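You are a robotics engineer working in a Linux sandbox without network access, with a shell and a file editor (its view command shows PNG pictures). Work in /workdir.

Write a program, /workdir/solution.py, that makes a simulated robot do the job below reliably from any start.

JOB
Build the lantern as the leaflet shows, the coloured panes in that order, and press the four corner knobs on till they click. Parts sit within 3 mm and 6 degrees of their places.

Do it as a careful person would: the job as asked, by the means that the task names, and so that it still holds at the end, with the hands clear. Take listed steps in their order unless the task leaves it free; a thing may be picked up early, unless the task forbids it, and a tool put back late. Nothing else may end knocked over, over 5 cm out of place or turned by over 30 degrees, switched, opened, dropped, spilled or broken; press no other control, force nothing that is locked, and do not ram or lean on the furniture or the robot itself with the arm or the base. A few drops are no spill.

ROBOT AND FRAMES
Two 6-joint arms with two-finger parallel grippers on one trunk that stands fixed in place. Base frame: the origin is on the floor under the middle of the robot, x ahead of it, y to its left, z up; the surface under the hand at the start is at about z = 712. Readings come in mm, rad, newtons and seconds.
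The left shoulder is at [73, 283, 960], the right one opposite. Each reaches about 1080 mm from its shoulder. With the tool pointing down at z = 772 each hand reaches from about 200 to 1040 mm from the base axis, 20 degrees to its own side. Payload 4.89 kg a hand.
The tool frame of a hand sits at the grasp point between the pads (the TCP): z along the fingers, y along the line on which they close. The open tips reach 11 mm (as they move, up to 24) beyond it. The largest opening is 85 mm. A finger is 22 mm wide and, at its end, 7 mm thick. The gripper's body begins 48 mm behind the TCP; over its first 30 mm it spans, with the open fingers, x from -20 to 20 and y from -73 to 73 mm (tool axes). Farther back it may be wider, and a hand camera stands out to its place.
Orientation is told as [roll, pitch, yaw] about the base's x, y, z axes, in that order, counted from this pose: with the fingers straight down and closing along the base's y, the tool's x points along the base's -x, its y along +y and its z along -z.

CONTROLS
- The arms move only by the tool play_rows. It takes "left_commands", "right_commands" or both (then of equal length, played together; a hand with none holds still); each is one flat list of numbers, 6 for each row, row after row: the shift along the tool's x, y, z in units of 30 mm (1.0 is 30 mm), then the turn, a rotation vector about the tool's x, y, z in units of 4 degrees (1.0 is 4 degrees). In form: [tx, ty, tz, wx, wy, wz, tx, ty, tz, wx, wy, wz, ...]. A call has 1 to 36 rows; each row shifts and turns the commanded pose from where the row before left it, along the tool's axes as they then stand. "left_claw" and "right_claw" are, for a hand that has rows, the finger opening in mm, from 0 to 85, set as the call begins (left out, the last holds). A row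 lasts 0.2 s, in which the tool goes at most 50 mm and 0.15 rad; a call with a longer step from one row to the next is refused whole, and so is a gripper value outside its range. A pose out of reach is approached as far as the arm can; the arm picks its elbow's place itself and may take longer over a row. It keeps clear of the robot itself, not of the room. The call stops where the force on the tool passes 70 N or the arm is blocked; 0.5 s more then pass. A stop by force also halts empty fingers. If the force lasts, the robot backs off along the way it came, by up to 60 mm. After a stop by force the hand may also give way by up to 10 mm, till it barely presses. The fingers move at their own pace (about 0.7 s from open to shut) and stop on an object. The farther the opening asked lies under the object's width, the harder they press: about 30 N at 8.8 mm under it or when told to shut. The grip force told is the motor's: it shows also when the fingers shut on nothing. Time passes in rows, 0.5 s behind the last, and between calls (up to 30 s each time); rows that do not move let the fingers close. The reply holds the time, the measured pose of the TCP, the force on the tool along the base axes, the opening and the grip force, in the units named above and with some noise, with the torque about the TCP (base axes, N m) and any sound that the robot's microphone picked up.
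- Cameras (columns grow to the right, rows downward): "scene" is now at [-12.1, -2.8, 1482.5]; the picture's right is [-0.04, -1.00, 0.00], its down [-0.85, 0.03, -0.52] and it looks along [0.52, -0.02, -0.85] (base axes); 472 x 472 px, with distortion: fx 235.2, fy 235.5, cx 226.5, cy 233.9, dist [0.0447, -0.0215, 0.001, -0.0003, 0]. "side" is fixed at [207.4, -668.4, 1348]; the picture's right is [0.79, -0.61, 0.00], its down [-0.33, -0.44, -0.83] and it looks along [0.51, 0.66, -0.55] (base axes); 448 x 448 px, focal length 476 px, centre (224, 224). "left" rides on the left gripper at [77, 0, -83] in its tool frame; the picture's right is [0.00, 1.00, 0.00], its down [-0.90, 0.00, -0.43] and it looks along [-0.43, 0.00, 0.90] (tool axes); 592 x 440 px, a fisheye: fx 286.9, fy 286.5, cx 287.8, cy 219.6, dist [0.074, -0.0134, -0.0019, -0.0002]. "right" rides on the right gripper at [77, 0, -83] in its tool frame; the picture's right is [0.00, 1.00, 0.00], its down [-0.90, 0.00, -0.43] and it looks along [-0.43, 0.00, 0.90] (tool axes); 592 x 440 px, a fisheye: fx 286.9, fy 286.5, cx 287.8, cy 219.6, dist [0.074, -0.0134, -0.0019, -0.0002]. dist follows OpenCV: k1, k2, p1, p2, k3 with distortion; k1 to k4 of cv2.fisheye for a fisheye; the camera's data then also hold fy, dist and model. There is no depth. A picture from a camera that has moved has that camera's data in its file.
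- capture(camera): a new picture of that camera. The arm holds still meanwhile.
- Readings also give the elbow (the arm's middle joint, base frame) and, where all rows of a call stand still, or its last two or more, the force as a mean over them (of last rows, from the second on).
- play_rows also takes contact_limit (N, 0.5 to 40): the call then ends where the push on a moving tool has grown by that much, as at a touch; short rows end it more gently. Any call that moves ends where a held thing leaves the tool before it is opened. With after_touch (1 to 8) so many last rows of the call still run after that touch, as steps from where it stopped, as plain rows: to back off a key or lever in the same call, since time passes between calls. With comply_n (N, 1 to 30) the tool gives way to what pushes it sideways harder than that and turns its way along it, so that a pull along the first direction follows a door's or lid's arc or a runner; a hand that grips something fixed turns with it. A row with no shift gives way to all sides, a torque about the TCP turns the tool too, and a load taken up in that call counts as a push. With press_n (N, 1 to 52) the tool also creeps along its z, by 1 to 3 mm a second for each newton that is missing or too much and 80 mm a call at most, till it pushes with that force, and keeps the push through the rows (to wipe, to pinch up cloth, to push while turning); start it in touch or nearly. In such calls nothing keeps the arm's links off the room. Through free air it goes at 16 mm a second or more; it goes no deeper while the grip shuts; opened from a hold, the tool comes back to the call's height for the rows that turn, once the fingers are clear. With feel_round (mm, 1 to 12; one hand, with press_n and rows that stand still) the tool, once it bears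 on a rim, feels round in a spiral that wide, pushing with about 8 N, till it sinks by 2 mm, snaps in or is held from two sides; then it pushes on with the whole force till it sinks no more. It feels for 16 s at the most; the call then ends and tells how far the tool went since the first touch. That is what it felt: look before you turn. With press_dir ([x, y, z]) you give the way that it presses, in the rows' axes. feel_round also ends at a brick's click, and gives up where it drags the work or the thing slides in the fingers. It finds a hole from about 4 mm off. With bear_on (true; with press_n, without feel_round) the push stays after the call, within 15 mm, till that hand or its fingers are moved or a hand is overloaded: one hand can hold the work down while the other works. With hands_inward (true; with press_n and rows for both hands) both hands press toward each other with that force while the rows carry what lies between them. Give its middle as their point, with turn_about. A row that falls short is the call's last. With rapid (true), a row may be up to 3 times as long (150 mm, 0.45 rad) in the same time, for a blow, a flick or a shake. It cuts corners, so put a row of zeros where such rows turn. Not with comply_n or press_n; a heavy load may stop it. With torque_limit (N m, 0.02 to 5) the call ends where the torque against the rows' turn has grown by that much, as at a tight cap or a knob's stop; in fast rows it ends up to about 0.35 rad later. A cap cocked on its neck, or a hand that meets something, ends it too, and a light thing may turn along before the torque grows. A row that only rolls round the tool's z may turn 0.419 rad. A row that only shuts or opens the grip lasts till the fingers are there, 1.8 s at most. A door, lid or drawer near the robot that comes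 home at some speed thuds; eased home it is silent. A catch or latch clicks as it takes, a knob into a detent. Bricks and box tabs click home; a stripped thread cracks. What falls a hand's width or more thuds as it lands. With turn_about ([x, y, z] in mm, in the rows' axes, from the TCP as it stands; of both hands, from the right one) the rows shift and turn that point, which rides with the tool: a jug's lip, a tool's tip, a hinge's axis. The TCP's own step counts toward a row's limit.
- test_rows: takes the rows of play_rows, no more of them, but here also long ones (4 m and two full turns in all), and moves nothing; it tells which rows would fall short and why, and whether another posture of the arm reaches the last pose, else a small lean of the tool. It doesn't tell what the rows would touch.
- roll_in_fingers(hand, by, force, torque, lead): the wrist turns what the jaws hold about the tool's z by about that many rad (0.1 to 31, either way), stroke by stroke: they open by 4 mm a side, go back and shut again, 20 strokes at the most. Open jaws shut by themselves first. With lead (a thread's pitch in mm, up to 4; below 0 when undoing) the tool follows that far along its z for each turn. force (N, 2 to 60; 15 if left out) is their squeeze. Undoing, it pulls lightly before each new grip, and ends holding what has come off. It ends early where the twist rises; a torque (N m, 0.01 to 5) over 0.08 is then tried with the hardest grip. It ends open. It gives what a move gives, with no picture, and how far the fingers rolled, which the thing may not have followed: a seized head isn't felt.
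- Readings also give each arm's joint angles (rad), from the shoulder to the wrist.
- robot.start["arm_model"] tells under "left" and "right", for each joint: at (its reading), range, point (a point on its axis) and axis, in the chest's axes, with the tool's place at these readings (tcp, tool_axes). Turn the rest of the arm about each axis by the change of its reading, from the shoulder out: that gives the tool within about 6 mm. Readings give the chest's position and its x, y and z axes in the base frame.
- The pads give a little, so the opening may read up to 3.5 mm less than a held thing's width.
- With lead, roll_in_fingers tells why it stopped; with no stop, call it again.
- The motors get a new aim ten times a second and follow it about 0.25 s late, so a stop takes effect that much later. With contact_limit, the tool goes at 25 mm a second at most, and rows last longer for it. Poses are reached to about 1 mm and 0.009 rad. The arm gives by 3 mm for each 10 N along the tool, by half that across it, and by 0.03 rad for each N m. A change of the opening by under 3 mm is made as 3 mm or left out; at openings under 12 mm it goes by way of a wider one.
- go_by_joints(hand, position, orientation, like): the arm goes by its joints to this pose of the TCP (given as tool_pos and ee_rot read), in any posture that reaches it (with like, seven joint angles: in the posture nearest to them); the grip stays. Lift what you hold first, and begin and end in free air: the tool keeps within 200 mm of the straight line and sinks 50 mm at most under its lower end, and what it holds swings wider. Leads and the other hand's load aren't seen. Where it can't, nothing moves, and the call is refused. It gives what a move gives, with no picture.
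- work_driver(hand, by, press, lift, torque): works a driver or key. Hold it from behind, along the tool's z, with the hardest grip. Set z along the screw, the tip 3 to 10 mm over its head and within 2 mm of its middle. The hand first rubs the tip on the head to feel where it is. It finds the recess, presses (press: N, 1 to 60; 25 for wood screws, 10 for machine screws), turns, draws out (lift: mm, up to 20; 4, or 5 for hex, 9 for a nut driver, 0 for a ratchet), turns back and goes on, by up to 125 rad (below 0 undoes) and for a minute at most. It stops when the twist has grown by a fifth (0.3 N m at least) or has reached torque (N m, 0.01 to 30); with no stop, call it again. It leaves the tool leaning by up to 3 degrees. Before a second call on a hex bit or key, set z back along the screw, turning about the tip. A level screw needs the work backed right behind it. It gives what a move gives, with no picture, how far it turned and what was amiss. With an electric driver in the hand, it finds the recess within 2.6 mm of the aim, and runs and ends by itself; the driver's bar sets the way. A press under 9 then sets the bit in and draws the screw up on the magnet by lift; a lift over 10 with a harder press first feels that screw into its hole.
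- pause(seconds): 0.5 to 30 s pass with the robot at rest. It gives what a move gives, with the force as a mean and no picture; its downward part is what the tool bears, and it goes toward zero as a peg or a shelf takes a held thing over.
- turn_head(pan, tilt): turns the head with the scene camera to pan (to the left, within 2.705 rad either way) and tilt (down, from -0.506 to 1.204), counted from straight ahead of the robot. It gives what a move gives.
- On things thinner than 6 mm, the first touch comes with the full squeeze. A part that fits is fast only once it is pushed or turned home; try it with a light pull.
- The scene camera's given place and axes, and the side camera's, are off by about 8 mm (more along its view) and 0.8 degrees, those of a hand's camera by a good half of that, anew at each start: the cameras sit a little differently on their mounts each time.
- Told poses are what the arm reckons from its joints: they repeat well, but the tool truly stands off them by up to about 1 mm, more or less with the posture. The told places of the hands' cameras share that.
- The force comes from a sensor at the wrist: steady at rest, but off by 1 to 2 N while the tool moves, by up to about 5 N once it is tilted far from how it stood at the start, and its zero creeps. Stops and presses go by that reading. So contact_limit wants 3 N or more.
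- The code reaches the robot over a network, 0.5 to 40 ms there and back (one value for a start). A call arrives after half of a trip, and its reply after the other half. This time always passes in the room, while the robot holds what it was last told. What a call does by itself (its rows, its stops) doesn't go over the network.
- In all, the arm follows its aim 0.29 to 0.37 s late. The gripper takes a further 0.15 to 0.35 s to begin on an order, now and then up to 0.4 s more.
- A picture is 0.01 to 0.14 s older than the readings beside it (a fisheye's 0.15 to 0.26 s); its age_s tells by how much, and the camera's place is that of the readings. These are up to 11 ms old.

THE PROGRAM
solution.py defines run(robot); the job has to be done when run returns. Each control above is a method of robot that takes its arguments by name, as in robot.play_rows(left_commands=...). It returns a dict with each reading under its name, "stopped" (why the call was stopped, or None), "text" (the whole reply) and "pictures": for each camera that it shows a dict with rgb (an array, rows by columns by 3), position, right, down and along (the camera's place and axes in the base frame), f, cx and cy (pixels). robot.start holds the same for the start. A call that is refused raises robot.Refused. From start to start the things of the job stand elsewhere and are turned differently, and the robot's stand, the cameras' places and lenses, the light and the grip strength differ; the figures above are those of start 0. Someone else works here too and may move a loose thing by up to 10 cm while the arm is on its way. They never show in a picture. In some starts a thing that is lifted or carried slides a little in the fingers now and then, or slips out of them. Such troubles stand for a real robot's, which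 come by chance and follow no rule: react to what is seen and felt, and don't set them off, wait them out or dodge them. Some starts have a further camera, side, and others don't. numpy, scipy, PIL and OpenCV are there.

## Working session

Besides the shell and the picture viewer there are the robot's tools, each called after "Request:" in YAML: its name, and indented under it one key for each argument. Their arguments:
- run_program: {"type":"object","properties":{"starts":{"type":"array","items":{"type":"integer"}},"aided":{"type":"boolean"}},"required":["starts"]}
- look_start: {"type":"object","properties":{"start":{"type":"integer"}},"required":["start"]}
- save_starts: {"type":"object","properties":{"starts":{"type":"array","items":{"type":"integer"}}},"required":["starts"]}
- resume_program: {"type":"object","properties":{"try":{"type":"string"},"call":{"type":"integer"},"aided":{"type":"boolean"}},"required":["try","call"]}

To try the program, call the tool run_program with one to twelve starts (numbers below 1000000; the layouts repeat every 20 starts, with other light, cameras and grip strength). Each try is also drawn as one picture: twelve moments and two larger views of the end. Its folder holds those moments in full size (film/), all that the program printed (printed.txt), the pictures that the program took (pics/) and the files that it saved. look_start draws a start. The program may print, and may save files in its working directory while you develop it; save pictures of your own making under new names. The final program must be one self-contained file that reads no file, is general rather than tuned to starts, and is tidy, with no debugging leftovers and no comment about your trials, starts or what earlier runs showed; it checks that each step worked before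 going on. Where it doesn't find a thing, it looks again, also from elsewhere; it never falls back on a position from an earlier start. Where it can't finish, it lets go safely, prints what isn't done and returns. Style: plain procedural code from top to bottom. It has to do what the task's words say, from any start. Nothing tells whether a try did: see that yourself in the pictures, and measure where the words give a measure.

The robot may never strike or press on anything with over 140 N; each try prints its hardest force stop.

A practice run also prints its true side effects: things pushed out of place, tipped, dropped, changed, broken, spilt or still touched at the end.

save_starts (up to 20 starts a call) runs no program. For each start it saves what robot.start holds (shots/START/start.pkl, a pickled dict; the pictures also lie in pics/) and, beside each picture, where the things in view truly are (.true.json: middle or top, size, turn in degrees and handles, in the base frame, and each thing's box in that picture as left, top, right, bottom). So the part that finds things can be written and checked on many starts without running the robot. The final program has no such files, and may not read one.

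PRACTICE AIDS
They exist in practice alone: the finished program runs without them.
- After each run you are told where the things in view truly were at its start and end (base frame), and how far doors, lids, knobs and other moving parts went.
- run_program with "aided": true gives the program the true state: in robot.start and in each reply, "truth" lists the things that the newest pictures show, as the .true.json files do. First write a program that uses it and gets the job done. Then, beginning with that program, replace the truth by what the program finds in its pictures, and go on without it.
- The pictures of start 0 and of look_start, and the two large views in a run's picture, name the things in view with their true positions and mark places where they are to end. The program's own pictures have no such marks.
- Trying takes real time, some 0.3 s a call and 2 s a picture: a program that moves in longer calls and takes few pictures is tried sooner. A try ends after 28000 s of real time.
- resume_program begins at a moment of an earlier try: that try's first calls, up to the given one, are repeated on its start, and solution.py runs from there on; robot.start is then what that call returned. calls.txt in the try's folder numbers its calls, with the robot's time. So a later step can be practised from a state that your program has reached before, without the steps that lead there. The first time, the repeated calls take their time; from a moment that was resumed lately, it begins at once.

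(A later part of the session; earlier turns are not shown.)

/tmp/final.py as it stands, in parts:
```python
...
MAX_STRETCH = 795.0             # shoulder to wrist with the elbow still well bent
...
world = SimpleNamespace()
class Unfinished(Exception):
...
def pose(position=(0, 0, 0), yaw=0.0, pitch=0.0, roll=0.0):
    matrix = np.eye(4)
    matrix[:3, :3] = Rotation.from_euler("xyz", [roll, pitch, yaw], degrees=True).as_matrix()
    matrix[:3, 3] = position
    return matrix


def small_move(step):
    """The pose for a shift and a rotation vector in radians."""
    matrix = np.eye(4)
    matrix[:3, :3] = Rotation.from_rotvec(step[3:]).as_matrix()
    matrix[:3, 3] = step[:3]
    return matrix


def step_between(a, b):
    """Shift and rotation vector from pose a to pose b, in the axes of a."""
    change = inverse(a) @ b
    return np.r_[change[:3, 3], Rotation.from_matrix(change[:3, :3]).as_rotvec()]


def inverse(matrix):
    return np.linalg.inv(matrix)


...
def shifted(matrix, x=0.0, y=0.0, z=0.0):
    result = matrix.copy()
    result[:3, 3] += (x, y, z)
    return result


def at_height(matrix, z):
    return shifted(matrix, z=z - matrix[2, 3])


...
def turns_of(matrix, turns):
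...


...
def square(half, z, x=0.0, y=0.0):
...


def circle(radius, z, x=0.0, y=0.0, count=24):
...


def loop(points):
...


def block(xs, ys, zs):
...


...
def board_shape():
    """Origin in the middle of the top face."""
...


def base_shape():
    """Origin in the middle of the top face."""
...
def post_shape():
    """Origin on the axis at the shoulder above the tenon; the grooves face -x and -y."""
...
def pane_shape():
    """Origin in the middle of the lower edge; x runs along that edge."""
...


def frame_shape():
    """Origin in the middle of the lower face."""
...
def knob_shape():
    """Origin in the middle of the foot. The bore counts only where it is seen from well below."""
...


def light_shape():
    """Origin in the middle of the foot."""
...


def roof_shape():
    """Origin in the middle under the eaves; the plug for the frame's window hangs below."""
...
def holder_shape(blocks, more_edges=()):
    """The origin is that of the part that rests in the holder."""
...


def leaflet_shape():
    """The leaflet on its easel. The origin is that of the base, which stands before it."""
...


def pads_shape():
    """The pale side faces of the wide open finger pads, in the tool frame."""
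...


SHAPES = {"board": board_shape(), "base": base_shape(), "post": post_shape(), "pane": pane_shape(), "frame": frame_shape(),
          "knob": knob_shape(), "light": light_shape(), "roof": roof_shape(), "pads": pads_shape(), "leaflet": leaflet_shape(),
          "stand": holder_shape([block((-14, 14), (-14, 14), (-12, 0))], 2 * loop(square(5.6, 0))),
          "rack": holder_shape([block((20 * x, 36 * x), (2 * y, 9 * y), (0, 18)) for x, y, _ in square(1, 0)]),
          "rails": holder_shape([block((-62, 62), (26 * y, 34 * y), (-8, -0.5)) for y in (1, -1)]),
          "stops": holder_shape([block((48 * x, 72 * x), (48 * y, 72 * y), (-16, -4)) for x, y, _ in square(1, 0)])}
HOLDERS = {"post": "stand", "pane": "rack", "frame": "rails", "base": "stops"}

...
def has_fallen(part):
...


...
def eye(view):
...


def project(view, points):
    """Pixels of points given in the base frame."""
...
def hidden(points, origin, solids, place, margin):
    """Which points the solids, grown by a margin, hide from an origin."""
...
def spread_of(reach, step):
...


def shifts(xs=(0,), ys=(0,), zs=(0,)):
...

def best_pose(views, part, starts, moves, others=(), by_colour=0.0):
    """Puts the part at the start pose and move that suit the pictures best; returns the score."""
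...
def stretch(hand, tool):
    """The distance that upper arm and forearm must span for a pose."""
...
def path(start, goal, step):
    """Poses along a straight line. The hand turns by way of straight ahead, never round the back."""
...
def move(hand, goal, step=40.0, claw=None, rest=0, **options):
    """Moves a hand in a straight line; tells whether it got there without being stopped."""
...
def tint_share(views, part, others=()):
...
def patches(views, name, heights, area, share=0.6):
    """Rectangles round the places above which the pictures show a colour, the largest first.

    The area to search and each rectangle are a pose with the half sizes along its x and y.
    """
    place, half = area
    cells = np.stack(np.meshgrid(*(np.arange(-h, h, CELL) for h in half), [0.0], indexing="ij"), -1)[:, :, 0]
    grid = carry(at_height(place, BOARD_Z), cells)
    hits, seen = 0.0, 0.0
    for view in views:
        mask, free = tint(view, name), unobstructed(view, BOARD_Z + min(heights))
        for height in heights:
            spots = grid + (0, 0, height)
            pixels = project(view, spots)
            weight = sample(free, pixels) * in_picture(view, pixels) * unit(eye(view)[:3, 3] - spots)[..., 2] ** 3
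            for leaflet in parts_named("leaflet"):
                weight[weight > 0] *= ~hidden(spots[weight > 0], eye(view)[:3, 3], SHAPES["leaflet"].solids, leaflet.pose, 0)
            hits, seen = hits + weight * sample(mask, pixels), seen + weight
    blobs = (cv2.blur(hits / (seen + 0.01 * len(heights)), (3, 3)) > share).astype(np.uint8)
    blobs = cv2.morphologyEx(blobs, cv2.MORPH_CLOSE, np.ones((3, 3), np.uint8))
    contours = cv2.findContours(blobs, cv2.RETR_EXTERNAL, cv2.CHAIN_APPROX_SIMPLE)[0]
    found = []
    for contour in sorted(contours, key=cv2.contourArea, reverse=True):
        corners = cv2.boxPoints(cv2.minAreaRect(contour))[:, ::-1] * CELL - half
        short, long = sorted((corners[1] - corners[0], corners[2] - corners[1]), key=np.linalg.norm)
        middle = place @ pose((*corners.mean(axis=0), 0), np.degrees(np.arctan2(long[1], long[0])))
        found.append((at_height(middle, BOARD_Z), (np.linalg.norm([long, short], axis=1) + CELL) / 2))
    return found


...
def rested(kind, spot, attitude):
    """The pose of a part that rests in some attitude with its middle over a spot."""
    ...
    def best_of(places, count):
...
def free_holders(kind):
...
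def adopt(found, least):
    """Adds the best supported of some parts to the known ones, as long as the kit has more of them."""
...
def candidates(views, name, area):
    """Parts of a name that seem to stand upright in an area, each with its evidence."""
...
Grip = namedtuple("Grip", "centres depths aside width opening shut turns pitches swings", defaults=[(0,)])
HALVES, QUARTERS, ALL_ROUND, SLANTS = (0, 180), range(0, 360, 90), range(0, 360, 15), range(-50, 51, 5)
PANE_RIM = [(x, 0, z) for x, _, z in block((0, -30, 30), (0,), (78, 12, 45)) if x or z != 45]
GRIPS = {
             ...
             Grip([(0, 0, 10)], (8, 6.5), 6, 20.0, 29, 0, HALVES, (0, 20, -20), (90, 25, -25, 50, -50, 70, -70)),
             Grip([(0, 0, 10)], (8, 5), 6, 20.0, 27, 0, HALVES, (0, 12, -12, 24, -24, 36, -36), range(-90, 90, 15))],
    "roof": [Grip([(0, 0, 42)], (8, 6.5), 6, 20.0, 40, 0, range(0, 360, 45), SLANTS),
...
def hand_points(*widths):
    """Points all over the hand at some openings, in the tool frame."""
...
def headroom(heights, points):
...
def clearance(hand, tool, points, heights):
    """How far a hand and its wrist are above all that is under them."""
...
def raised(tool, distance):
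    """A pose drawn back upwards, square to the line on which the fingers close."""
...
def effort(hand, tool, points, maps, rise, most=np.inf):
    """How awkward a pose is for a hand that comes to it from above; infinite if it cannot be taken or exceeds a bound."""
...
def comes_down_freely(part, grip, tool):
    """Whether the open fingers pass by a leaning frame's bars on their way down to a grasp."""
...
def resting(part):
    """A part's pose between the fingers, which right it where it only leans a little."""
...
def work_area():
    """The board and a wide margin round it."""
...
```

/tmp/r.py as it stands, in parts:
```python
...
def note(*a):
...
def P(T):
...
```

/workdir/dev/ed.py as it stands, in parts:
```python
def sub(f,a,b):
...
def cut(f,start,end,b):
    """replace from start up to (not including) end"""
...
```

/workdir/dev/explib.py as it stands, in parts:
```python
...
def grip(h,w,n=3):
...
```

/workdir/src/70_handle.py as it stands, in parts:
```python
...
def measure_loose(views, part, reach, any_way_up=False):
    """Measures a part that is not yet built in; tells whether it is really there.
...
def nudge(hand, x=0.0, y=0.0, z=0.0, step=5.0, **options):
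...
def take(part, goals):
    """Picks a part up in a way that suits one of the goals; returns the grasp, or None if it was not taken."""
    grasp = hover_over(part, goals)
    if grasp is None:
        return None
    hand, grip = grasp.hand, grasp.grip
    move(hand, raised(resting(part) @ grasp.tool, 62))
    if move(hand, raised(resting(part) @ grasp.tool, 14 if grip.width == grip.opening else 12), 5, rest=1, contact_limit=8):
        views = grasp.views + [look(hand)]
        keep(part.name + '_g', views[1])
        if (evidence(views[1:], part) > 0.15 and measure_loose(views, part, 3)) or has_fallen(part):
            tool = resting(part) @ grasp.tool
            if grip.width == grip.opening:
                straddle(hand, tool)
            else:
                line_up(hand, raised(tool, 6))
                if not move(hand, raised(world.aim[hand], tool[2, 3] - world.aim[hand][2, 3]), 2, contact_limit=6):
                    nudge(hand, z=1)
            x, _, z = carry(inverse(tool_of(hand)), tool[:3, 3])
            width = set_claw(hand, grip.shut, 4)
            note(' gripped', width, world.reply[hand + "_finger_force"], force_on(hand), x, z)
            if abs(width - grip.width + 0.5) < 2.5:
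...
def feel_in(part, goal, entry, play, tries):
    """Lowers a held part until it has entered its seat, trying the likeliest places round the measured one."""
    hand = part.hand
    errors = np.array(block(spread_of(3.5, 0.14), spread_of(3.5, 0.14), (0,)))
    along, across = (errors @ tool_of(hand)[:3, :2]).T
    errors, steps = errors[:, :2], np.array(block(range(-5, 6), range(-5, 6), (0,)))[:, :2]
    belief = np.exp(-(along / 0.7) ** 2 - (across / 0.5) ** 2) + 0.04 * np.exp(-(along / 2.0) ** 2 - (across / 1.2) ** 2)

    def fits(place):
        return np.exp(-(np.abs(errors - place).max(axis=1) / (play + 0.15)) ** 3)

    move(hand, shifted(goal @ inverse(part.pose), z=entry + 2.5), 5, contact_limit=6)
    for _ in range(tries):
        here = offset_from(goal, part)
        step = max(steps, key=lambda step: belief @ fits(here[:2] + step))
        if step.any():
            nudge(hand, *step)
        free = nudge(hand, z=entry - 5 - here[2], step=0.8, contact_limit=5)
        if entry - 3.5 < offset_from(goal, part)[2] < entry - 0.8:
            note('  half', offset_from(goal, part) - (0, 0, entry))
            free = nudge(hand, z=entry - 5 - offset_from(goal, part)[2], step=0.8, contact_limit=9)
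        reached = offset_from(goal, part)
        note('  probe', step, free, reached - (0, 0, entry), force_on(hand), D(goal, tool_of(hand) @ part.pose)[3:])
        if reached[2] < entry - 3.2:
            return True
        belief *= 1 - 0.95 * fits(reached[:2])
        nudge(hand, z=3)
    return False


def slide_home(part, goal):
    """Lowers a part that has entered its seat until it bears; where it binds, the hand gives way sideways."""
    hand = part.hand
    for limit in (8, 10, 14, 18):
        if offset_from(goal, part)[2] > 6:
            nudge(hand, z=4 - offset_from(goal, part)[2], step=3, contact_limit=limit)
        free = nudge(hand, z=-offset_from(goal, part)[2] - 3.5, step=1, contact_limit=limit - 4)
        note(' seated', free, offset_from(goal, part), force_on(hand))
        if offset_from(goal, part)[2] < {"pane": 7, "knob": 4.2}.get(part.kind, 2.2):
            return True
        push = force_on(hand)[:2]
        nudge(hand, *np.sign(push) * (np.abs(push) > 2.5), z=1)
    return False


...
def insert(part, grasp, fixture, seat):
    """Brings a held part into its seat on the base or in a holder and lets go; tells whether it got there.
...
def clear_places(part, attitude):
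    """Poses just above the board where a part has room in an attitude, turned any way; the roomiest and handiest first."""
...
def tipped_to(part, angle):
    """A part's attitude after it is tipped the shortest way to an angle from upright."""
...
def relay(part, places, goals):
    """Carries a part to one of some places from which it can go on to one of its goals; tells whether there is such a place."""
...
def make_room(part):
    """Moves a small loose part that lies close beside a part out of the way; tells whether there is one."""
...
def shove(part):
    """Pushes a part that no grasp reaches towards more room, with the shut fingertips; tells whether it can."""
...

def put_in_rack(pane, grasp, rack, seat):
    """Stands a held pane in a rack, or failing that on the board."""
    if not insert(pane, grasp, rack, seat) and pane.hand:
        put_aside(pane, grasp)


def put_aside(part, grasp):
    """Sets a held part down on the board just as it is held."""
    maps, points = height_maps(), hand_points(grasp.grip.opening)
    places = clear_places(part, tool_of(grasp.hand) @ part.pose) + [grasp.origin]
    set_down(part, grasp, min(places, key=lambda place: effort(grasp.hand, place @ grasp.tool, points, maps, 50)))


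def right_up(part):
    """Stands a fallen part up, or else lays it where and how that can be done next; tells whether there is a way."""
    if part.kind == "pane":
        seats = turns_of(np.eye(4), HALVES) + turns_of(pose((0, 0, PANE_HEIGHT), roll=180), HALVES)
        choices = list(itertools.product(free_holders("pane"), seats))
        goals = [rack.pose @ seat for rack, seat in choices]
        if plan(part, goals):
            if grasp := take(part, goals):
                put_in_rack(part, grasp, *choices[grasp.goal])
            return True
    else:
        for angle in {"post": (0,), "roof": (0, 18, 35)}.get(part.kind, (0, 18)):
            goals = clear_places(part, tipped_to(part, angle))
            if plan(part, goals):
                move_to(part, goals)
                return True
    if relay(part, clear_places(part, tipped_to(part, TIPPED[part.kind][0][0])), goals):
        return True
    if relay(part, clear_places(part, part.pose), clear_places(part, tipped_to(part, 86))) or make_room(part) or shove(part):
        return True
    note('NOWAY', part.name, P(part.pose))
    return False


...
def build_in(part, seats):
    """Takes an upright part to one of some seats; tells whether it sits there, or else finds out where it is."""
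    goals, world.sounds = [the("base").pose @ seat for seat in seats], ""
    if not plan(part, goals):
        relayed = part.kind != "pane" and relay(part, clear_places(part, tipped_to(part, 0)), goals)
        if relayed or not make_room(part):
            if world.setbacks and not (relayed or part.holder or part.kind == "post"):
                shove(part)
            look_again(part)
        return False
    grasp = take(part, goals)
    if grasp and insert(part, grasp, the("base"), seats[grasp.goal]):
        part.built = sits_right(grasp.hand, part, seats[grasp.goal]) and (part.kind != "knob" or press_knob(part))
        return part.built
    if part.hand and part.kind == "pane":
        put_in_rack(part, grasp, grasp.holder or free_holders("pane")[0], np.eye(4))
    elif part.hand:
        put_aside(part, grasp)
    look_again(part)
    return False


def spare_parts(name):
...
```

```bash
cd /workdir; awk 'length>120{print substr(FILENAME,5,2)":"FNR":"$0}' src/*.py | grep -v "note("
```

```text
20:36:    rings = np.array([circle(max(radius, 1e-3), z, count=count) for radius, z in [(0, profile[0][1]), *profile, (0, profile[-1][1])]])
20:126:    bore = [(a, b, (a + b) * (1, 1, 0) + (0, 0, -4), (a + b) * (1, 1, 0) + (0, 0, 4), 0.4) for a, b in np.array(loop(circle(3.2, -0.1)))]
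20:162:SHAPES = {"board": board_shape(), "base": base_shape(), "post": post_shape(), "pane": pane_shape(), "frame": frame_shape(),
20:163:          "knob": knob_shape(), "light": light_shape(), "roof": roof_shape(), "pads": pads_shape(), "leaflet": leaflet_shape(),
20:178:    return points[np.unique(np.floor(points / (0.7 * spacing)), axis=0, return_index=True)[1]].tolist() + corners.tolist()
20:198:    return SimpleNamespace(name=name, kind=name.split()[-1], pose=place, hand=hand, grasp=None, holder=None, built=False, studied=False)
20:218:    link = (block((-14, 14), (inner + 2.5, inner + 30), (tip - 44, tip - 54)) + block((-14, 14), (inner + 2.5, inner + 14), (tip - 36,))
20:219:            + block((-20, 20), (inner + 6, inner + 24), (tip - 48,)) + block((-20, 20), (6, 64 + width / 9), (-62, -82)))
30:132:    pulls = np.stack([np.sum((project(view, spots + 0.01 * axis) - pixels) * normals, axis=1) / 0.01 for axis in np.eye(3)], 1)
30:148:    return SimpleNamespace(parts=parts, expected=expected @ pivot, pivot=pivot, spread=np.r_[spread[:3], np.radians(spread[3:])])
40:47:    count = max(1, int(np.ceil(max(np.linalg.norm(way) / step, (abs(np.radians(swing)) + np.linalg.norm(lean)) / 0.13))))
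50:32:TIPPED = {"post": ((90, 78, 102, 55, 35, 18), 6), "pane": ((90, 76, 62, 48, 34, 17), 6), "frame": ((0, 10, 20, 35, 50), 6),
50:126:                weight[weight > 0] *= ~hidden(spots[weight > 0], eye(view)[:3, 3], SHAPES["leaflet"].solids, leaflet.pose, 0)
50:141:    """Turns a post's pose by quarter turns until its grooves lie on the dark stripes; tells whether that is beyond doubt."""
50:168:    """The height of the table, the board or the lantern under some points: its top if they are up there, else its base."""
50:199:    return rested(kind, spot, pose(yaw=heading, pitch=tipped) @ pose(yaw=90 if kind == "pane" else 0) @ pose(pitch=90 * sideways))
50:221:    """Poses that lie well on the pixels of a part's colour: shifted start poses, and others bred from the best of these."""
50:237:        changes = np.array([small_move(scale * random.normal(size=6) * (5, 5, 5, 0.15, 0.15, 0.15)) for _ in range(100)])
50:239:        bred = best_of(np.vstack([best_of(np.vstack([family, [parent]]), 2) for parent, family in zip(bred, trials)]), 60)
50:280:    """Finds which way up a round part lies. Shine and shade mislead, so each picture counts once more with only its hues."""
50:282:    hues = [SimpleNamespace(**{**vars(view), "image": 80 * hues_of(view)[..., [1, 1, 1]], "flow": None}) for view in views]
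50:289:    return max(-np.min(np.max(points @ piece.planes[:, :3].T + piece.planes[:, 3], axis=1)) for piece in SHAPES[other.kind].solids)
50:293:    """Whether a part's middle lies in, right beside or under a known one, or a fallen part would pass through the lantern."""
50:297:    return any(hidden(middle[None], middle + (0, 0, 300), SHAPES[other.kind].solids, other.pose, 0 if has_fallen(part) else 3)[0]
50:333:    for place, half in [patch for patch in patches(views, name, heights, area, share) if 0.3 < 2 * patch[1][0] / size < 3.2][:12]:
50:345:    """Patches of a part's colour that no known part explains and that are about as large as it, also on top of the lantern."""
50:358:    """A part's pose turned about its middle: round the vertical, and round its own axis, end for end or in its plane."""
55:13:              Grip(block((13, -13), (44,), (4.5,)), (7, 3.5), 0, 32.0, 48, 0, QUARTERS, (0, 12, -12, 24, -24, 36, -36))],
55:82:    """How awkward a pose is for a hand that comes to it from above; infinite if it cannot be taken or exceeds a bound."""
55:91:    if any(clearance(hand, raised(tool, up), points, maps[0]) < 0.3 for up in ((0, 30, 65) if abs(tool[2, 1]) > 0.15 else (0,))):
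55:109:    """Each way to take a part with a grip: its drawback, and the pad centre and the tool as poses in the part's frame."""
55:120:        if clear_of_palm and abs(up[1]) < (0.85 if grip.width < grip.opening else 0.3) and comes_down_freely(part, grip, tool):
55:135:            cost = 12 * rank + drawback + effort(hand, place @ tool, points, maps, 130) + whims.uniform(0, 2 * world.setbacks)
55:165:    level = start[2, 3] - min(clearance(hand, tool, points, heights) for tool in path(start, at_height(goal, start[2, 3]), 8))
55:195:    """A picture of a target, from as much higher and with as much more lean as room and reach need; None if it cannot."""
55:200:        if stretch(hand, tool) < MAX_STRETCH and abs(yaw) < 150 and clearance(hand, tool, hand_points(claw), heights) > 10:
60:27:    """Looks for the base in each picture by itself, since the cameras do not yet agree. Unlike the frame, it has no window."""
60:28:    adopt([(score * tint_share([view], part), part) for view in views for score, part in candidates([view], "base", work_area())], 0.5)
60:58:    stances = ((0, 0, ahead), (ahead + 70, 12, ahead), (ahead, 22, ahead + 60), (ahead, 22, ahead - 60), (ahead - 70, 12, ahead))
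70:24:    turns = [start for place in (before, grasp.first) for start in turns_of(place, spread_of(12 * (part.kind == "roof"), 2))]
70:26:    for across, swings, slack, handicap in (((0,), (0,), 1, 0), (spread_of(4, 1), spread_of(15, 1.5), 3, 0.25 if part.kind == "knob" else 0.08)):
70:27:        moves = [slide @ pose(pitch=swing) for slide in shifts(across, (0,), np.arange(-3, 22, slack / 2)) for swing in swings]
70:29:        unmoved = np.linalg.norm(step_between(before @ pivot, part.pose @ pivot)[:3]) < 1.8 and part.kind != "roof" and slack == 1
70:78:        if not measure_loose(grasp.views, part, 8, part.kind == "knob" and not part.studied) or has_fallen(part) != fallen:
70:114:    if move(hand, raised(resting(part) @ grasp.tool, 14 if grip.width == grip.opening else 12), 5, rest=1, contact_limit=8):
70:174:    belief = np.exp(-(along / 0.7) ** 2 - (across / 0.5) ** 2) + 0.04 * np.exp(-(along / 2.0) ** 2 - (across / 1.2) ** 2)
70:258:    """Poses just above the board where a part has room in an attitude, turned any way; the roomiest and handiest first."""
70:262:    rooms = [7 * sum(itertools.takewhile(bool, (headroom(heights, spot + ring) > 0 for ring in rings))) for spot in spots]
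70:264:    for room, spot in sorted(zip(rooms, spots), key=lambda item: 0.12 * np.hypot(item[1][0] - 540, item[1][1]) - item[0]):
70:267:    places = [rested(part.kind, spot, pose(yaw=heading) @ attitude) for spot in chosen[:6] for heading in range(0, 360, 30)]
70:286:    """Carries a part to one of some places from which it can go on to one of its goals; tells whether there is such a place."""
70:357:            costs = [effort(hand, shifted(tool, *share * stroke), fist, maps if share else all_maps, 50) for share in (0, 0.3, 0.6, 1)]
70:416:    if relay(part, clear_places(part, part.pose), clear_places(part, tipped_to(part, 86))) or make_room(part) or shove(part):
70:514:        fallen = next((part for part in spare_parts(name) if has_fallen(part) and (right_up(part) or not standing)), None)
80:34:    post, seat = min(pairs, key=lambda pair: (costs[pair] == 1e3, 0.1 * posts[pair[0]].pose[0, 3] - seats[pair[1]][0, 3]))
80:41:    return max(knobs, key=lambda knob: knob.pose[0, 3]), [seat for corner in corners for seat in turns_of(corner, ALL_ROUND)]
80:67:    """A last look at the lantern from both sides. A part that should show there but does not no longer counts as built in."""
```

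```bash
cd /workdir; cp -r src /tmp/src_c8; cat > /tmp/e7.py <<'E'
exec(open('/workdir/dev/ed.py').read())
f='20_shapes.py'
sub(f,'''    rings = np.array([circle(max(radius, 1e-3), z, count=count) for radius, z in [(0, profile[0][1]), *profile, (0, profile[-1][1])]])
''','''    closed = [(0, profile[0][1]), *profile, (0, profile[-1][1])]
    rings = np.array([circle(max(radius, 1e-3), z, count=count) for radius, z in closed])
''')
sub(f,'''    bore = [(a, b, (a + b) * (1, 1, 0) + (0, 0, -4), (a + b) * (1, 1, 0) + (0, 0, 4), 0.4) for a, b in np.array(loop(circle(3.2, -0.1)))]
''','''    bore = [(a, b, (a + b) * (1, 1, 0) + (0, 0, -4), (a + b) * (1, 1, 0) + (0, 0, 4), 0.4)
            for a, b in np.array(loop(circle(3.2, -0.1)))]
''')
cut(f,'SHAPES = {"board"','HOLDERS =','''SHAPES = {
    "board": board_shape(), "base": base_shape(), "post": post_shape(), "pane": pane_shape(), "frame": frame_shape(),
    "knob": knob_shape(), "light": light_shape(), "roof": roof_shape(), "pads": pads_shape(),
    "leaflet": leaflet_shape(),
    "stand": holder_shape([block((-14, 14), (-14, 14), (-12, 0))], 2 * loop(square(5.6, 0))),
    "rack": holder_shape([block((20 * x, 36 * x), (2 * y, 9 * y), (0, 18)) for x, y, _ in square(1, 0)]),
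    "rails": holder_shape([block((-62, 62), (26 * y, 34 * y), (-8, -0.5)) for y in (1, -1)]),
    "stops": holder_shape([block((48 * x, 72 * x), (48 * y, 72 * y), (-16, -4)) for x, y, _ in square(1, 0)]),
}
''')
sub(f,'''    return points[np.unique(np.floor(points / (0.7 * spacing)), axis=0, return_index=True)[1]].tolist() + corners.tolist()
''','''    _, one_per_cell = np.unique(np.floor(points / (0.7 * spacing)), axis=0, return_index=True)
    return points[one_per_cell].tolist() + corners.tolist()
''')
sub(f,'''hand=hand, grasp=None, holder=None, built=False, studied=False)''','''hand=hand,
                           grasp=None, holder=None, built=False, studied=False)''')
sub(f,'''    link = (block((-14, 14), (inner + 2.5, inner + 30), (tip - 44, tip - 54)) + block((-14, 14), (inner + 2.5, inner + 14), (tip - 36,))
            + block((-20, 20), (inner + 6, inner + 24), (tip - 48,)) + block((-20, 20), (6, 64 + width / 9), (-62, -82)))
''','''    link = (block((-14, 14), (inner + 2.5, inner + 30), (tip - 44, tip - 54))
            + block((-14, 14), (inner + 2.5, inner + 14), (tip - 36,))
            + block((-20, 20), (inner + 6, inner + 24), (tip - 48,))
            + block((-20, 20), (6, 64 + width / 9), (-62, -82)))
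''')
f='30_camera.py'
sub(f,'''    pulls = np.stack([np.sum((project(view, spots + 0.01 * axis) - pixels) * normals, axis=1) / 0.01 for axis in np.eye(3)], 1)
''','''    pulls = np.stack([np.sum((project(view, spots + 0.01 * axis) - pixels) * normals, axis=1) / 0.01
                      for axis in np.eye(3)], 1)
''')
sub(f,'''    return SimpleNamespace(parts=parts, expected=expected @ pivot, pivot=pivot, spread=np.r_[spread[:3], np.radians(spread[3:])])
''','''    spread = np.r_[spread[:3], np.radians(spread[3:])]
    return SimpleNamespace(parts=parts, expected=expected @ pivot, pivot=pivot, spread=spread)
''')
f='40_motion.py'
sub(f,'''    count = max(1, int(np.ceil(max(np.linalg.norm(way) / step, (abs(np.radians(swing)) + np.linalg.norm(lean)) / 0.13))))
''','''    turn = abs(np.radians(swing)) + np.linalg.norm(lean)
    count = max(1, int(np.ceil(max(np.linalg.norm(way) / step, turn / 0.13))))
''')
f='50_find.py'
cut(f,'TIPPED = {','KIT = ','''TIPPED = {"post": ((90, 78, 102, 55, 35, 18), 6), "pane": ((90, 76, 62, 48, 34, 17), 6),
          "frame": ((0, 10, 20, 35, 50, 68), 6), "knob": ((86, 107, 151, 175), 12),
          "light": ((90, 135, 20), 12), "roof": ((119, 100, 45, 20), 6)}
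''')
sub(f,'''                weight[weight > 0] *= ~hidden(spots[weight > 0], eye(view)[:3, 3], SHAPES["leaflet"].solids, leaflet.pose, 0)
''','''                shown = weight > 0
                weight[shown] *= ~hidden(spots[shown], eye(view)[:3, 3], SHAPES["leaflet"].solids, leaflet.pose, 0)
''')
sub(f,"until its grooves lie on the dark stripes; tells whether that is beyond doubt.","until its grooves lie on the dark stripes; tells whether that is sure.")
sub(f,"The height of the table, the board or the lantern under some points: its top if they are up there, else its base.","The height of the table, the board or the lantern under some points: its base, or its top if they are there.")
sub(f,'''    return rested(kind, spot, pose(yaw=heading, pitch=tipped) @ pose(yaw=90 if kind == "pane" else 0) @ pose(pitch=90 * sideways))
''','''    facing = pose(yaw=90 if kind == "pane" else 0) @ pose(pitch=90 * sideways)
    return rested(kind, spot, pose(yaw=heading, pitch=tipped) @ facing)
''')
sub(f,"Poses that lie well on the pixels of a part's colour: shifted start poses, and others bred from the best of these.","Poses that lie well on the pixels of a part's colour: shifted start poses, and others bred from the best.")
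sub(f,'''        changes = np.array([small_move(scale * random.normal(size=6) * (5, 5, 5, 0.15, 0.15, 0.15)) for _ in range(100)])
''','''        steps = scale * random.normal(size=(100, 6)) * (5, 5, 5, 0.15, 0.15, 0.15)
        changes = np.array([small_move(step) for step in steps])
''')
sub(f,'''        bred = best_of(np.vstack([best_of(np.vstack([family, [parent]]), 2) for parent, family in zip(bred, trials)]), 60)
''','''        winners = [best_of(np.vstack([family, [parent]]), 2) for parent, family in zip(bred, trials)]
        bred = best_of(np.vstack(winners), 60)
''')
sub(f,"Finds which way up a round part lies. Shine and shade mislead, so each picture counts once more with only its hues.","Finds which way up a round part lies. Shine and shade mislead, so each picture's hues count once more.")
sub(f,'''"flow": None}) for view in views]''','''"flow": None})
            for view in views]''')
sub(f,'''    return max(-np.min(np.max(points @ piece.planes[:, :3].T + piece.planes[:, 3], axis=1)) for piece in SHAPES[other.kind].solids)
''','''    return max(-np.min(np.max(points @ piece.planes[:, :3].T + piece.planes[:, 3], axis=1))
               for piece in SHAPES[other.kind].solids)
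''')
sub(f,"Whether a part's middle lies in, right beside or under a known one, or a fallen part would pass through the lantern.","Whether a part's middle lies in, right beside or under a known one, or a fallen part runs through the lantern.")
sub(f,'''    return any(hidden(middle[None], middle + (0, 0, 300), SHAPES[other.kind].solids, other.pose, 0 if has_fallen(part) else 3)[0]
''','''    margin = 0 if has_fallen(part) else 3
    return any(hidden(middle[None], middle + (0, 0, 300), SHAPES[other.kind].solids, other.pose, margin)[0]
''')
sub(f,'''    found = []
    for place, half in [patch for patch in patches(views, name, heights, area, share) if 0.3 < 2 * patch[1][0] / size < 3.2][:12]:
''','''    fitting = [patch for patch in patches(views, name, heights, area, share) if 0.3 < 2 * patch[1][0] / size < 3.2]
    found = []
    for place, half in fitting[:12]:
''')
sub(f,"Patches of a part's colour that no known part explains and that are about as large as it, also on top of the lantern.","Patches of a part's colour and about its size that no known part explains, also on top of the lantern.")
sub(f,"A part's pose turned about its middle: round the vertical, and round its own axis, end for end or in its plane.","A part's pose turned about its middle: round the vertical, round its own axis, end for end or in its plane.")
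f='55_plan.py'
sub(f,'''QUARTERS, (0, 12, -12, 24, -24, 36, -36))],''','''QUARTERS, LEANS)],''')
sub(f,'''HALVES, (0, 12, -12, 24, -24, 36, -36), range''','''HALVES, LEANS, range''')
sub(f,'''HALVES, QUARTERS, ALL_ROUND, SLANTS = (0, 180), range(0, 360, 90), range(0, 360, 15), range(-50, 51, 5)
''','''HALVES, QUARTERS, ALL_ROUND = (0, 180), range(0, 360, 90), range(0, 360, 15)
SLANTS, LEANS = range(-50, 51, 5), (0, 12, -12, 24, -24, 36, -36)
''')
sub(f,"How awkward a pose is for a hand that comes to it from above; infinite if it cannot be taken or exceeds a bound.","How awkward a pose is for a hand that comes from above; infinite if it cannot be taken or exceeds a bound.")
sub(f,'''    if any(clearance(hand, raised(tool, up), points, maps[0]) < 0.3 for up in ((0, 30, 65) if abs(tool[2, 1]) > 0.15 else (0,))):
''','''    approach = (0, 30, 65) if abs(tool[2, 1]) > 0.15 else (0,)
    if any(clearance(hand, raised(tool, up), points, maps[0]) < 0.3 for up in approach):
''')
sub(f,"Each way to take a part with a grip: its drawback, and the pad centre and the tool as poses in the part's frame.","Each way to take a part with a grip: its drawback, and the poses of pad centre and tool in the part's frame.")
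sub(f,'''        if clear_of_palm and abs(up[1]) < (0.85 if grip.width < grip.opening else 0.3) and comes_down_freely(part, grip, tool):
''','''        level_enough = abs(up[1]) < (0.85 if grip.width < grip.opening else 0.3)
        if clear_of_palm and level_enough and comes_down_freely(part, grip, tool):
''')
sub(f,'''            cost = 12 * rank + drawback + effort(hand, place @ tool, points, maps, 130) + whims.uniform(0, 2 * world.setbacks)
''','''            whim = whims.uniform(0, 2 * world.setbacks)
            cost = 12 * rank + drawback + effort(hand, place @ tool, points, maps, 130) + whim
''')
sub(f,'''    level = start[2, 3] - min(clearance(hand, tool, points, heights) for tool in path(start, at_height(goal, start[2, 3]), 8))
''','''    across = path(start, at_height(goal, start[2, 3]), 8)
    level = start[2, 3] - min(clearance(hand, tool, points, heights) for tool in across)
''')
sub(f,"A picture of a target, from as much higher and with as much more lean as room and reach need; None if it cannot.","A picture of a target, from higher up and with more lean if room and reach need that; None if it cannot.")
sub(f,'''        if stretch(hand, tool) < MAX_STRETCH and abs(yaw) < 150 and clearance(hand, tool, hand_points(claw), heights) > 10:
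''','''        in_reach = stretch(hand, tool) < MAX_STRETCH and abs(yaw) < 150
        if in_reach and clearance(hand, tool, hand_points(claw), heights) > 10:
''')
f='60_survey.py'
sub(f,'''    """Looks for the base in each picture by itself, since the cameras do not yet agree. Unlike the frame, it has no window."""
    adopt([(score * tint_share([view], part), part) for view in views for score, part in candidates([view], "base", work_area())], 0.5)
''','''    """Looks for the base in each picture alone, as the cameras do not yet agree. Unlike the frame, it has no window."""
    adopt([(score * tint_share([view], part), part)
           for view in views for score, part in candidates([view], "base", work_area())], 0.5)
''')
sub(f,'''(ahead, 22, ahead + 60), (ahead, 22, ahead - 60), (ahead - 70, 12, ahead))''','''(ahead, 22, ahead + 60), (ahead, 22, ahead - 60),
               (ahead - 70, 12, ahead))''')
f='70_handle.py'
sub(f,'''    turns = [start for place in (before, grasp.first) for start in turns_of(place, spread_of(12 * (part.kind == "roof"), 2))]
    results = []
    for across, swings, slack, handicap in (((0,), (0,), 1, 0), (spread_of(4, 1), spread_of(15, 1.5), 3, 0.25 if part.kind == "knob" else 0.08)):
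        moves = [slide @ pose(pitch=swing) for slide in shifts(across, (0,), np.arange(-3, 22, slack / 2)) for swing in swings]
        best_pose([view], part, turns, pivot @ np.array(moves) @ inverse(pivot))
        unmoved = np.linalg.norm(step_between(before @ pivot, part.pose @ pivot)[:3]) < 1.8 and part.kind != "roof" and slack == 1
''','''    twists = spread_of(12 if part.kind == "roof" else 0, 2)
    starts = turns_of(before, twists) + turns_of(grasp.first, twists)
    slid = (0,), (0,), 1, 0
    swung = spread_of(4, 1), spread_of(15, 1.5), 3, 0.25 if part.kind == "knob" else 0.08
    results = []
    for across, swings, slack, handicap in (slid, swung):
        slides = shifts(across, (0,), np.arange(-3, 22, slack / 2))
        moves = np.array([slide @ pose(pitch=swing) for slide in slides for swing in swings])
        best_pose([view], part, starts, pivot @ moves @ inverse(pivot))
        distance = np.linalg.norm(step_between(before @ pivot, part.pose @ pivot)[:3])
        unmoved = distance < 1.8 and part.kind != "roof" and slack == 1
''')
sub(f,'''        if not measure_loose(grasp.views, part, 8, part.kind == "knob" and not part.studied) or has_fallen(part) != fallen:
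''','''        there = measure_loose(grasp.views, part, 8, part.kind == "knob" and not part.studied)
        if not there or has_fallen(part) != fallen:
''')
sub(f,'''    move(hand, raised(resting(part) @ grasp.tool, 62))
    if move(hand, raised(resting(part) @ grasp.tool, 14 if grip.width == grip.opening else 12), 5, rest=1, contact_limit=8):
''','''    barely_fits = grip.width == grip.opening
    move(hand, raised(resting(part) @ grasp.tool, 62))
    if move(hand, raised(resting(part) @ grasp.tool, 14 if barely_fits else 12), 5, rest=1, contact_limit=8):
''')
sub(f,'''            if grip.width == grip.opening:
                straddle''','''            if barely_fits:
                straddle''')
sub(f,'''    belief = np.exp(-(along / 0.7) ** 2 - (across / 0.5) ** 2) + 0.04 * np.exp(-(along / 2.0) ** 2 - (across / 1.2) ** 2)
''','''    belief = np.exp(-(along / 0.7) ** 2 - (across / 0.5) ** 2)
    belief += 0.04 * np.exp(-(along / 2.0) ** 2 - (across / 1.2) ** 2)
''')
sub(f,"Poses just above the board where a part has room in an attitude, turned any way; the roomiest and handiest first.","Poses just above the board where a part has room in an attitude, turned any way; roomy and handy ones first.")
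sub(f,'''    rooms = [7 * sum(itertools.takewhile(bool, (headroom(heights, spot + ring) > 0 for ring in rings))) for spot in spots]
    chosen = []
    for room, spot in sorted(zip(rooms, spots), key=lambda item: 0.12 * np.hypot(item[1][0] - 540, item[1][1]) - item[0]):
        if room > 20 and all(np.linalg.norm(spot - other) > 60 for other in chosen):
            chosen.append(spot)
    places = [rested(part.kind, spot, pose(yaw=heading) @ attitude) for spot in chosen[:6] for heading in range(0, 360, 30)]
''','''    rooms = np.array([7 * sum(itertools.takewhile(bool, (headroom(heights, spot + ring) > 0 for ring in rings)))
                      for spot in spots])
    chosen = []
    for index in np.argsort(0.12 * np.hypot(spots[:, 0] - 540, spots[:, 1]) - rooms, kind="stable"):
        if rooms[index] > 20 and all(np.linalg.norm(spots[index] - other) > 60 for other in chosen):
            chosen.append(spots[index])
    places = [rested(part.kind, spot, pose(yaw=heading) @ attitude)
              for spot in chosen[:6] for heading in range(0, 360, 30)]
''')
sub(f,"Carries a part to one of some places from which it can go on to one of its goals; tells whether there is such a place.","Carries a part to one of some places from which it can go on to one of its goals; tells whether there is one.")
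sub(f,'''            costs = [effort(hand, shifted(tool, *share * stroke), fist, maps if share else all_maps, 50) for share in (0, 0.3, 0.6, 1)]
            if sum(costs) < np.inf:
                options.append((sum(costs), hand, tool))
''','''            cost = effort(hand, tool, fist, all_maps, 50)
            cost += sum(effort(hand, shifted(tool, *share * stroke), fist, maps, 50) for share in (0.3, 0.6, 1))
            if cost < np.inf:
                options.append((cost, hand, tool))
''')
sub(f,'''    if relay(part, clear_places(part, part.pose), clear_places(part, tipped_to(part, 86))) or make_room(part) or shove(part):
        return True
    note('NOWAY', part.name, P(part.pose))
    return False
''','''    if relay(part, clear_places(part, part.pose), clear_places(part, tipped_to(part, 86))):
        return True
    note('NOWAY', part.name, P(part.pose))
    return make_room(part) or shove(part)
''')
sub(f,'''        fallen = next((part for part in spare_parts(name) if has_fallen(part) and (right_up(part) or not standing)), None)
''','''        fallen = next((part for part in filter(has_fallen, spare_parts(name)) if right_up(part) or not standing), None)
''')
sub(f,'''        free = nudge(hand, z=entry - 5 - here[2]''','''        nudge(hand, z=entry - 5 - here[2]''')
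sub(f,'''            free = nudge(hand, z=entry - 5 - offset''','''            nudge(hand, z=entry - 5 - offset''')
sub(f,"note('  probe', step, free,","note('  probe', step,")
sub(f,'''        free = nudge(hand, z=-offset_from''','''        nudge(hand, z=-offset_from''')
sub(f,"note(' seated', free,","note(' seated',")
cut(f,'def put_in_rack(','def put_aside','''def put_back(part, grasp):
    """Stands a held pane in a free rack, and sets any other part, or a pane that no rack takes, on the board."""
    racks = [grasp.holder] if grasp.holder else free_holders("pane")
    if part.kind == "pane" and racks:
        insert(part, grasp, racks[0], np.eye(4))
    if part.hand:
        put_aside(part, grasp)


''')
sub(f,'''            if grasp := take(part, goals):
                put_in_rack(part, grasp, *choices[grasp.goal])
''','''            grasp = take(part, goals)
            if grasp and not insert(part, grasp, *choices[grasp.goal]) and part.hand:
                put_aside(part, grasp)
''')
sub(f,'''    if part.hand and part.kind == "pane":
        put_in_rack(part, grasp, grasp.holder or free_holders("pane")[0], np.eye(4))
    elif part.hand:
        put_aside(part, grasp)
''','''    if part.hand:
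        put_back(part, grasp)
''')
f='80_steps.py'
sub(f,'''    post, seat = min(pairs, key=lambda pair: (costs[pair] == 1e3, 0.1 * posts[pair[0]].pose[0, 3] - seats[pair[1]][0, 3]))
    return posts[post], [seats[seat]]
''','''    _, _, post, seat = min((costs[i, j] == 1e3, 0.1 * posts[i].pose[0, 3] - seats[j][0, 3], i, j) for i, j in pairs)
    return posts[post], [seats[seat]]
''')
sub(f,'''    return max(knobs, key=lambda knob: knob.pose[0, 3]), [seat for corner in corners for seat in turns_of(corner, ALL_ROUND)]
''','''    seats = [seat for corner in corners for seat in turns_of(corner, ALL_ROUND)]
    return max(knobs, key=lambda knob: knob.pose[0, 3]), seats
''')
sub(f,"A last look at the lantern from both sides. A part that should show there but does not no longer counts as built in.","A last look at the lantern from both sides. A part that fails to show where it should counts as not built in.")
sub('55_plan.py','PANE_RIM = [(x, 0, z) for x, _, z in block((0, -30, 30), (0,), (78, 12, 45)) if x or z != 45]','PANE_RIM = [point for point in block((0, -30, 30), (0,), (78, 12, 45)) if point != (0, 0, 45)]')
E
python3 /tmp/e7.py; python3 dev/final.py /tmp/final.py | grep -v "shadows.*{\('[xyz_]',\? \?\)*}"; awk 'length>120{print FNR": "$0}' /tmp/final.py
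```

```text
unused top: {'_', 'run'}
shadows in part_points {'point'}
shadows in bearing {'point', 'x', 'y'}
shadows in hand_points {'point'}
shadows in grasps_of {'_', 'point', 'x'}
shadows in nearest_hand {'point'}
2050 lines; over 120: 0 over 130: 0 max 120
```

```bash
cd /workdir; python3 dev/final.py solution.py | tail -1; grep -n -E "note\(|keep\(|mark\(|pickle|open\(|truth" solution.py; python3 -c "import solution" && md5sum solution.py; cp solution.py /tmp/final_v1.py
```

```text
2050 lines; over 120: 0 over 130: 0 max 120
f457e8f821800dcb1bc7d396dd4607d4  solution.py
```

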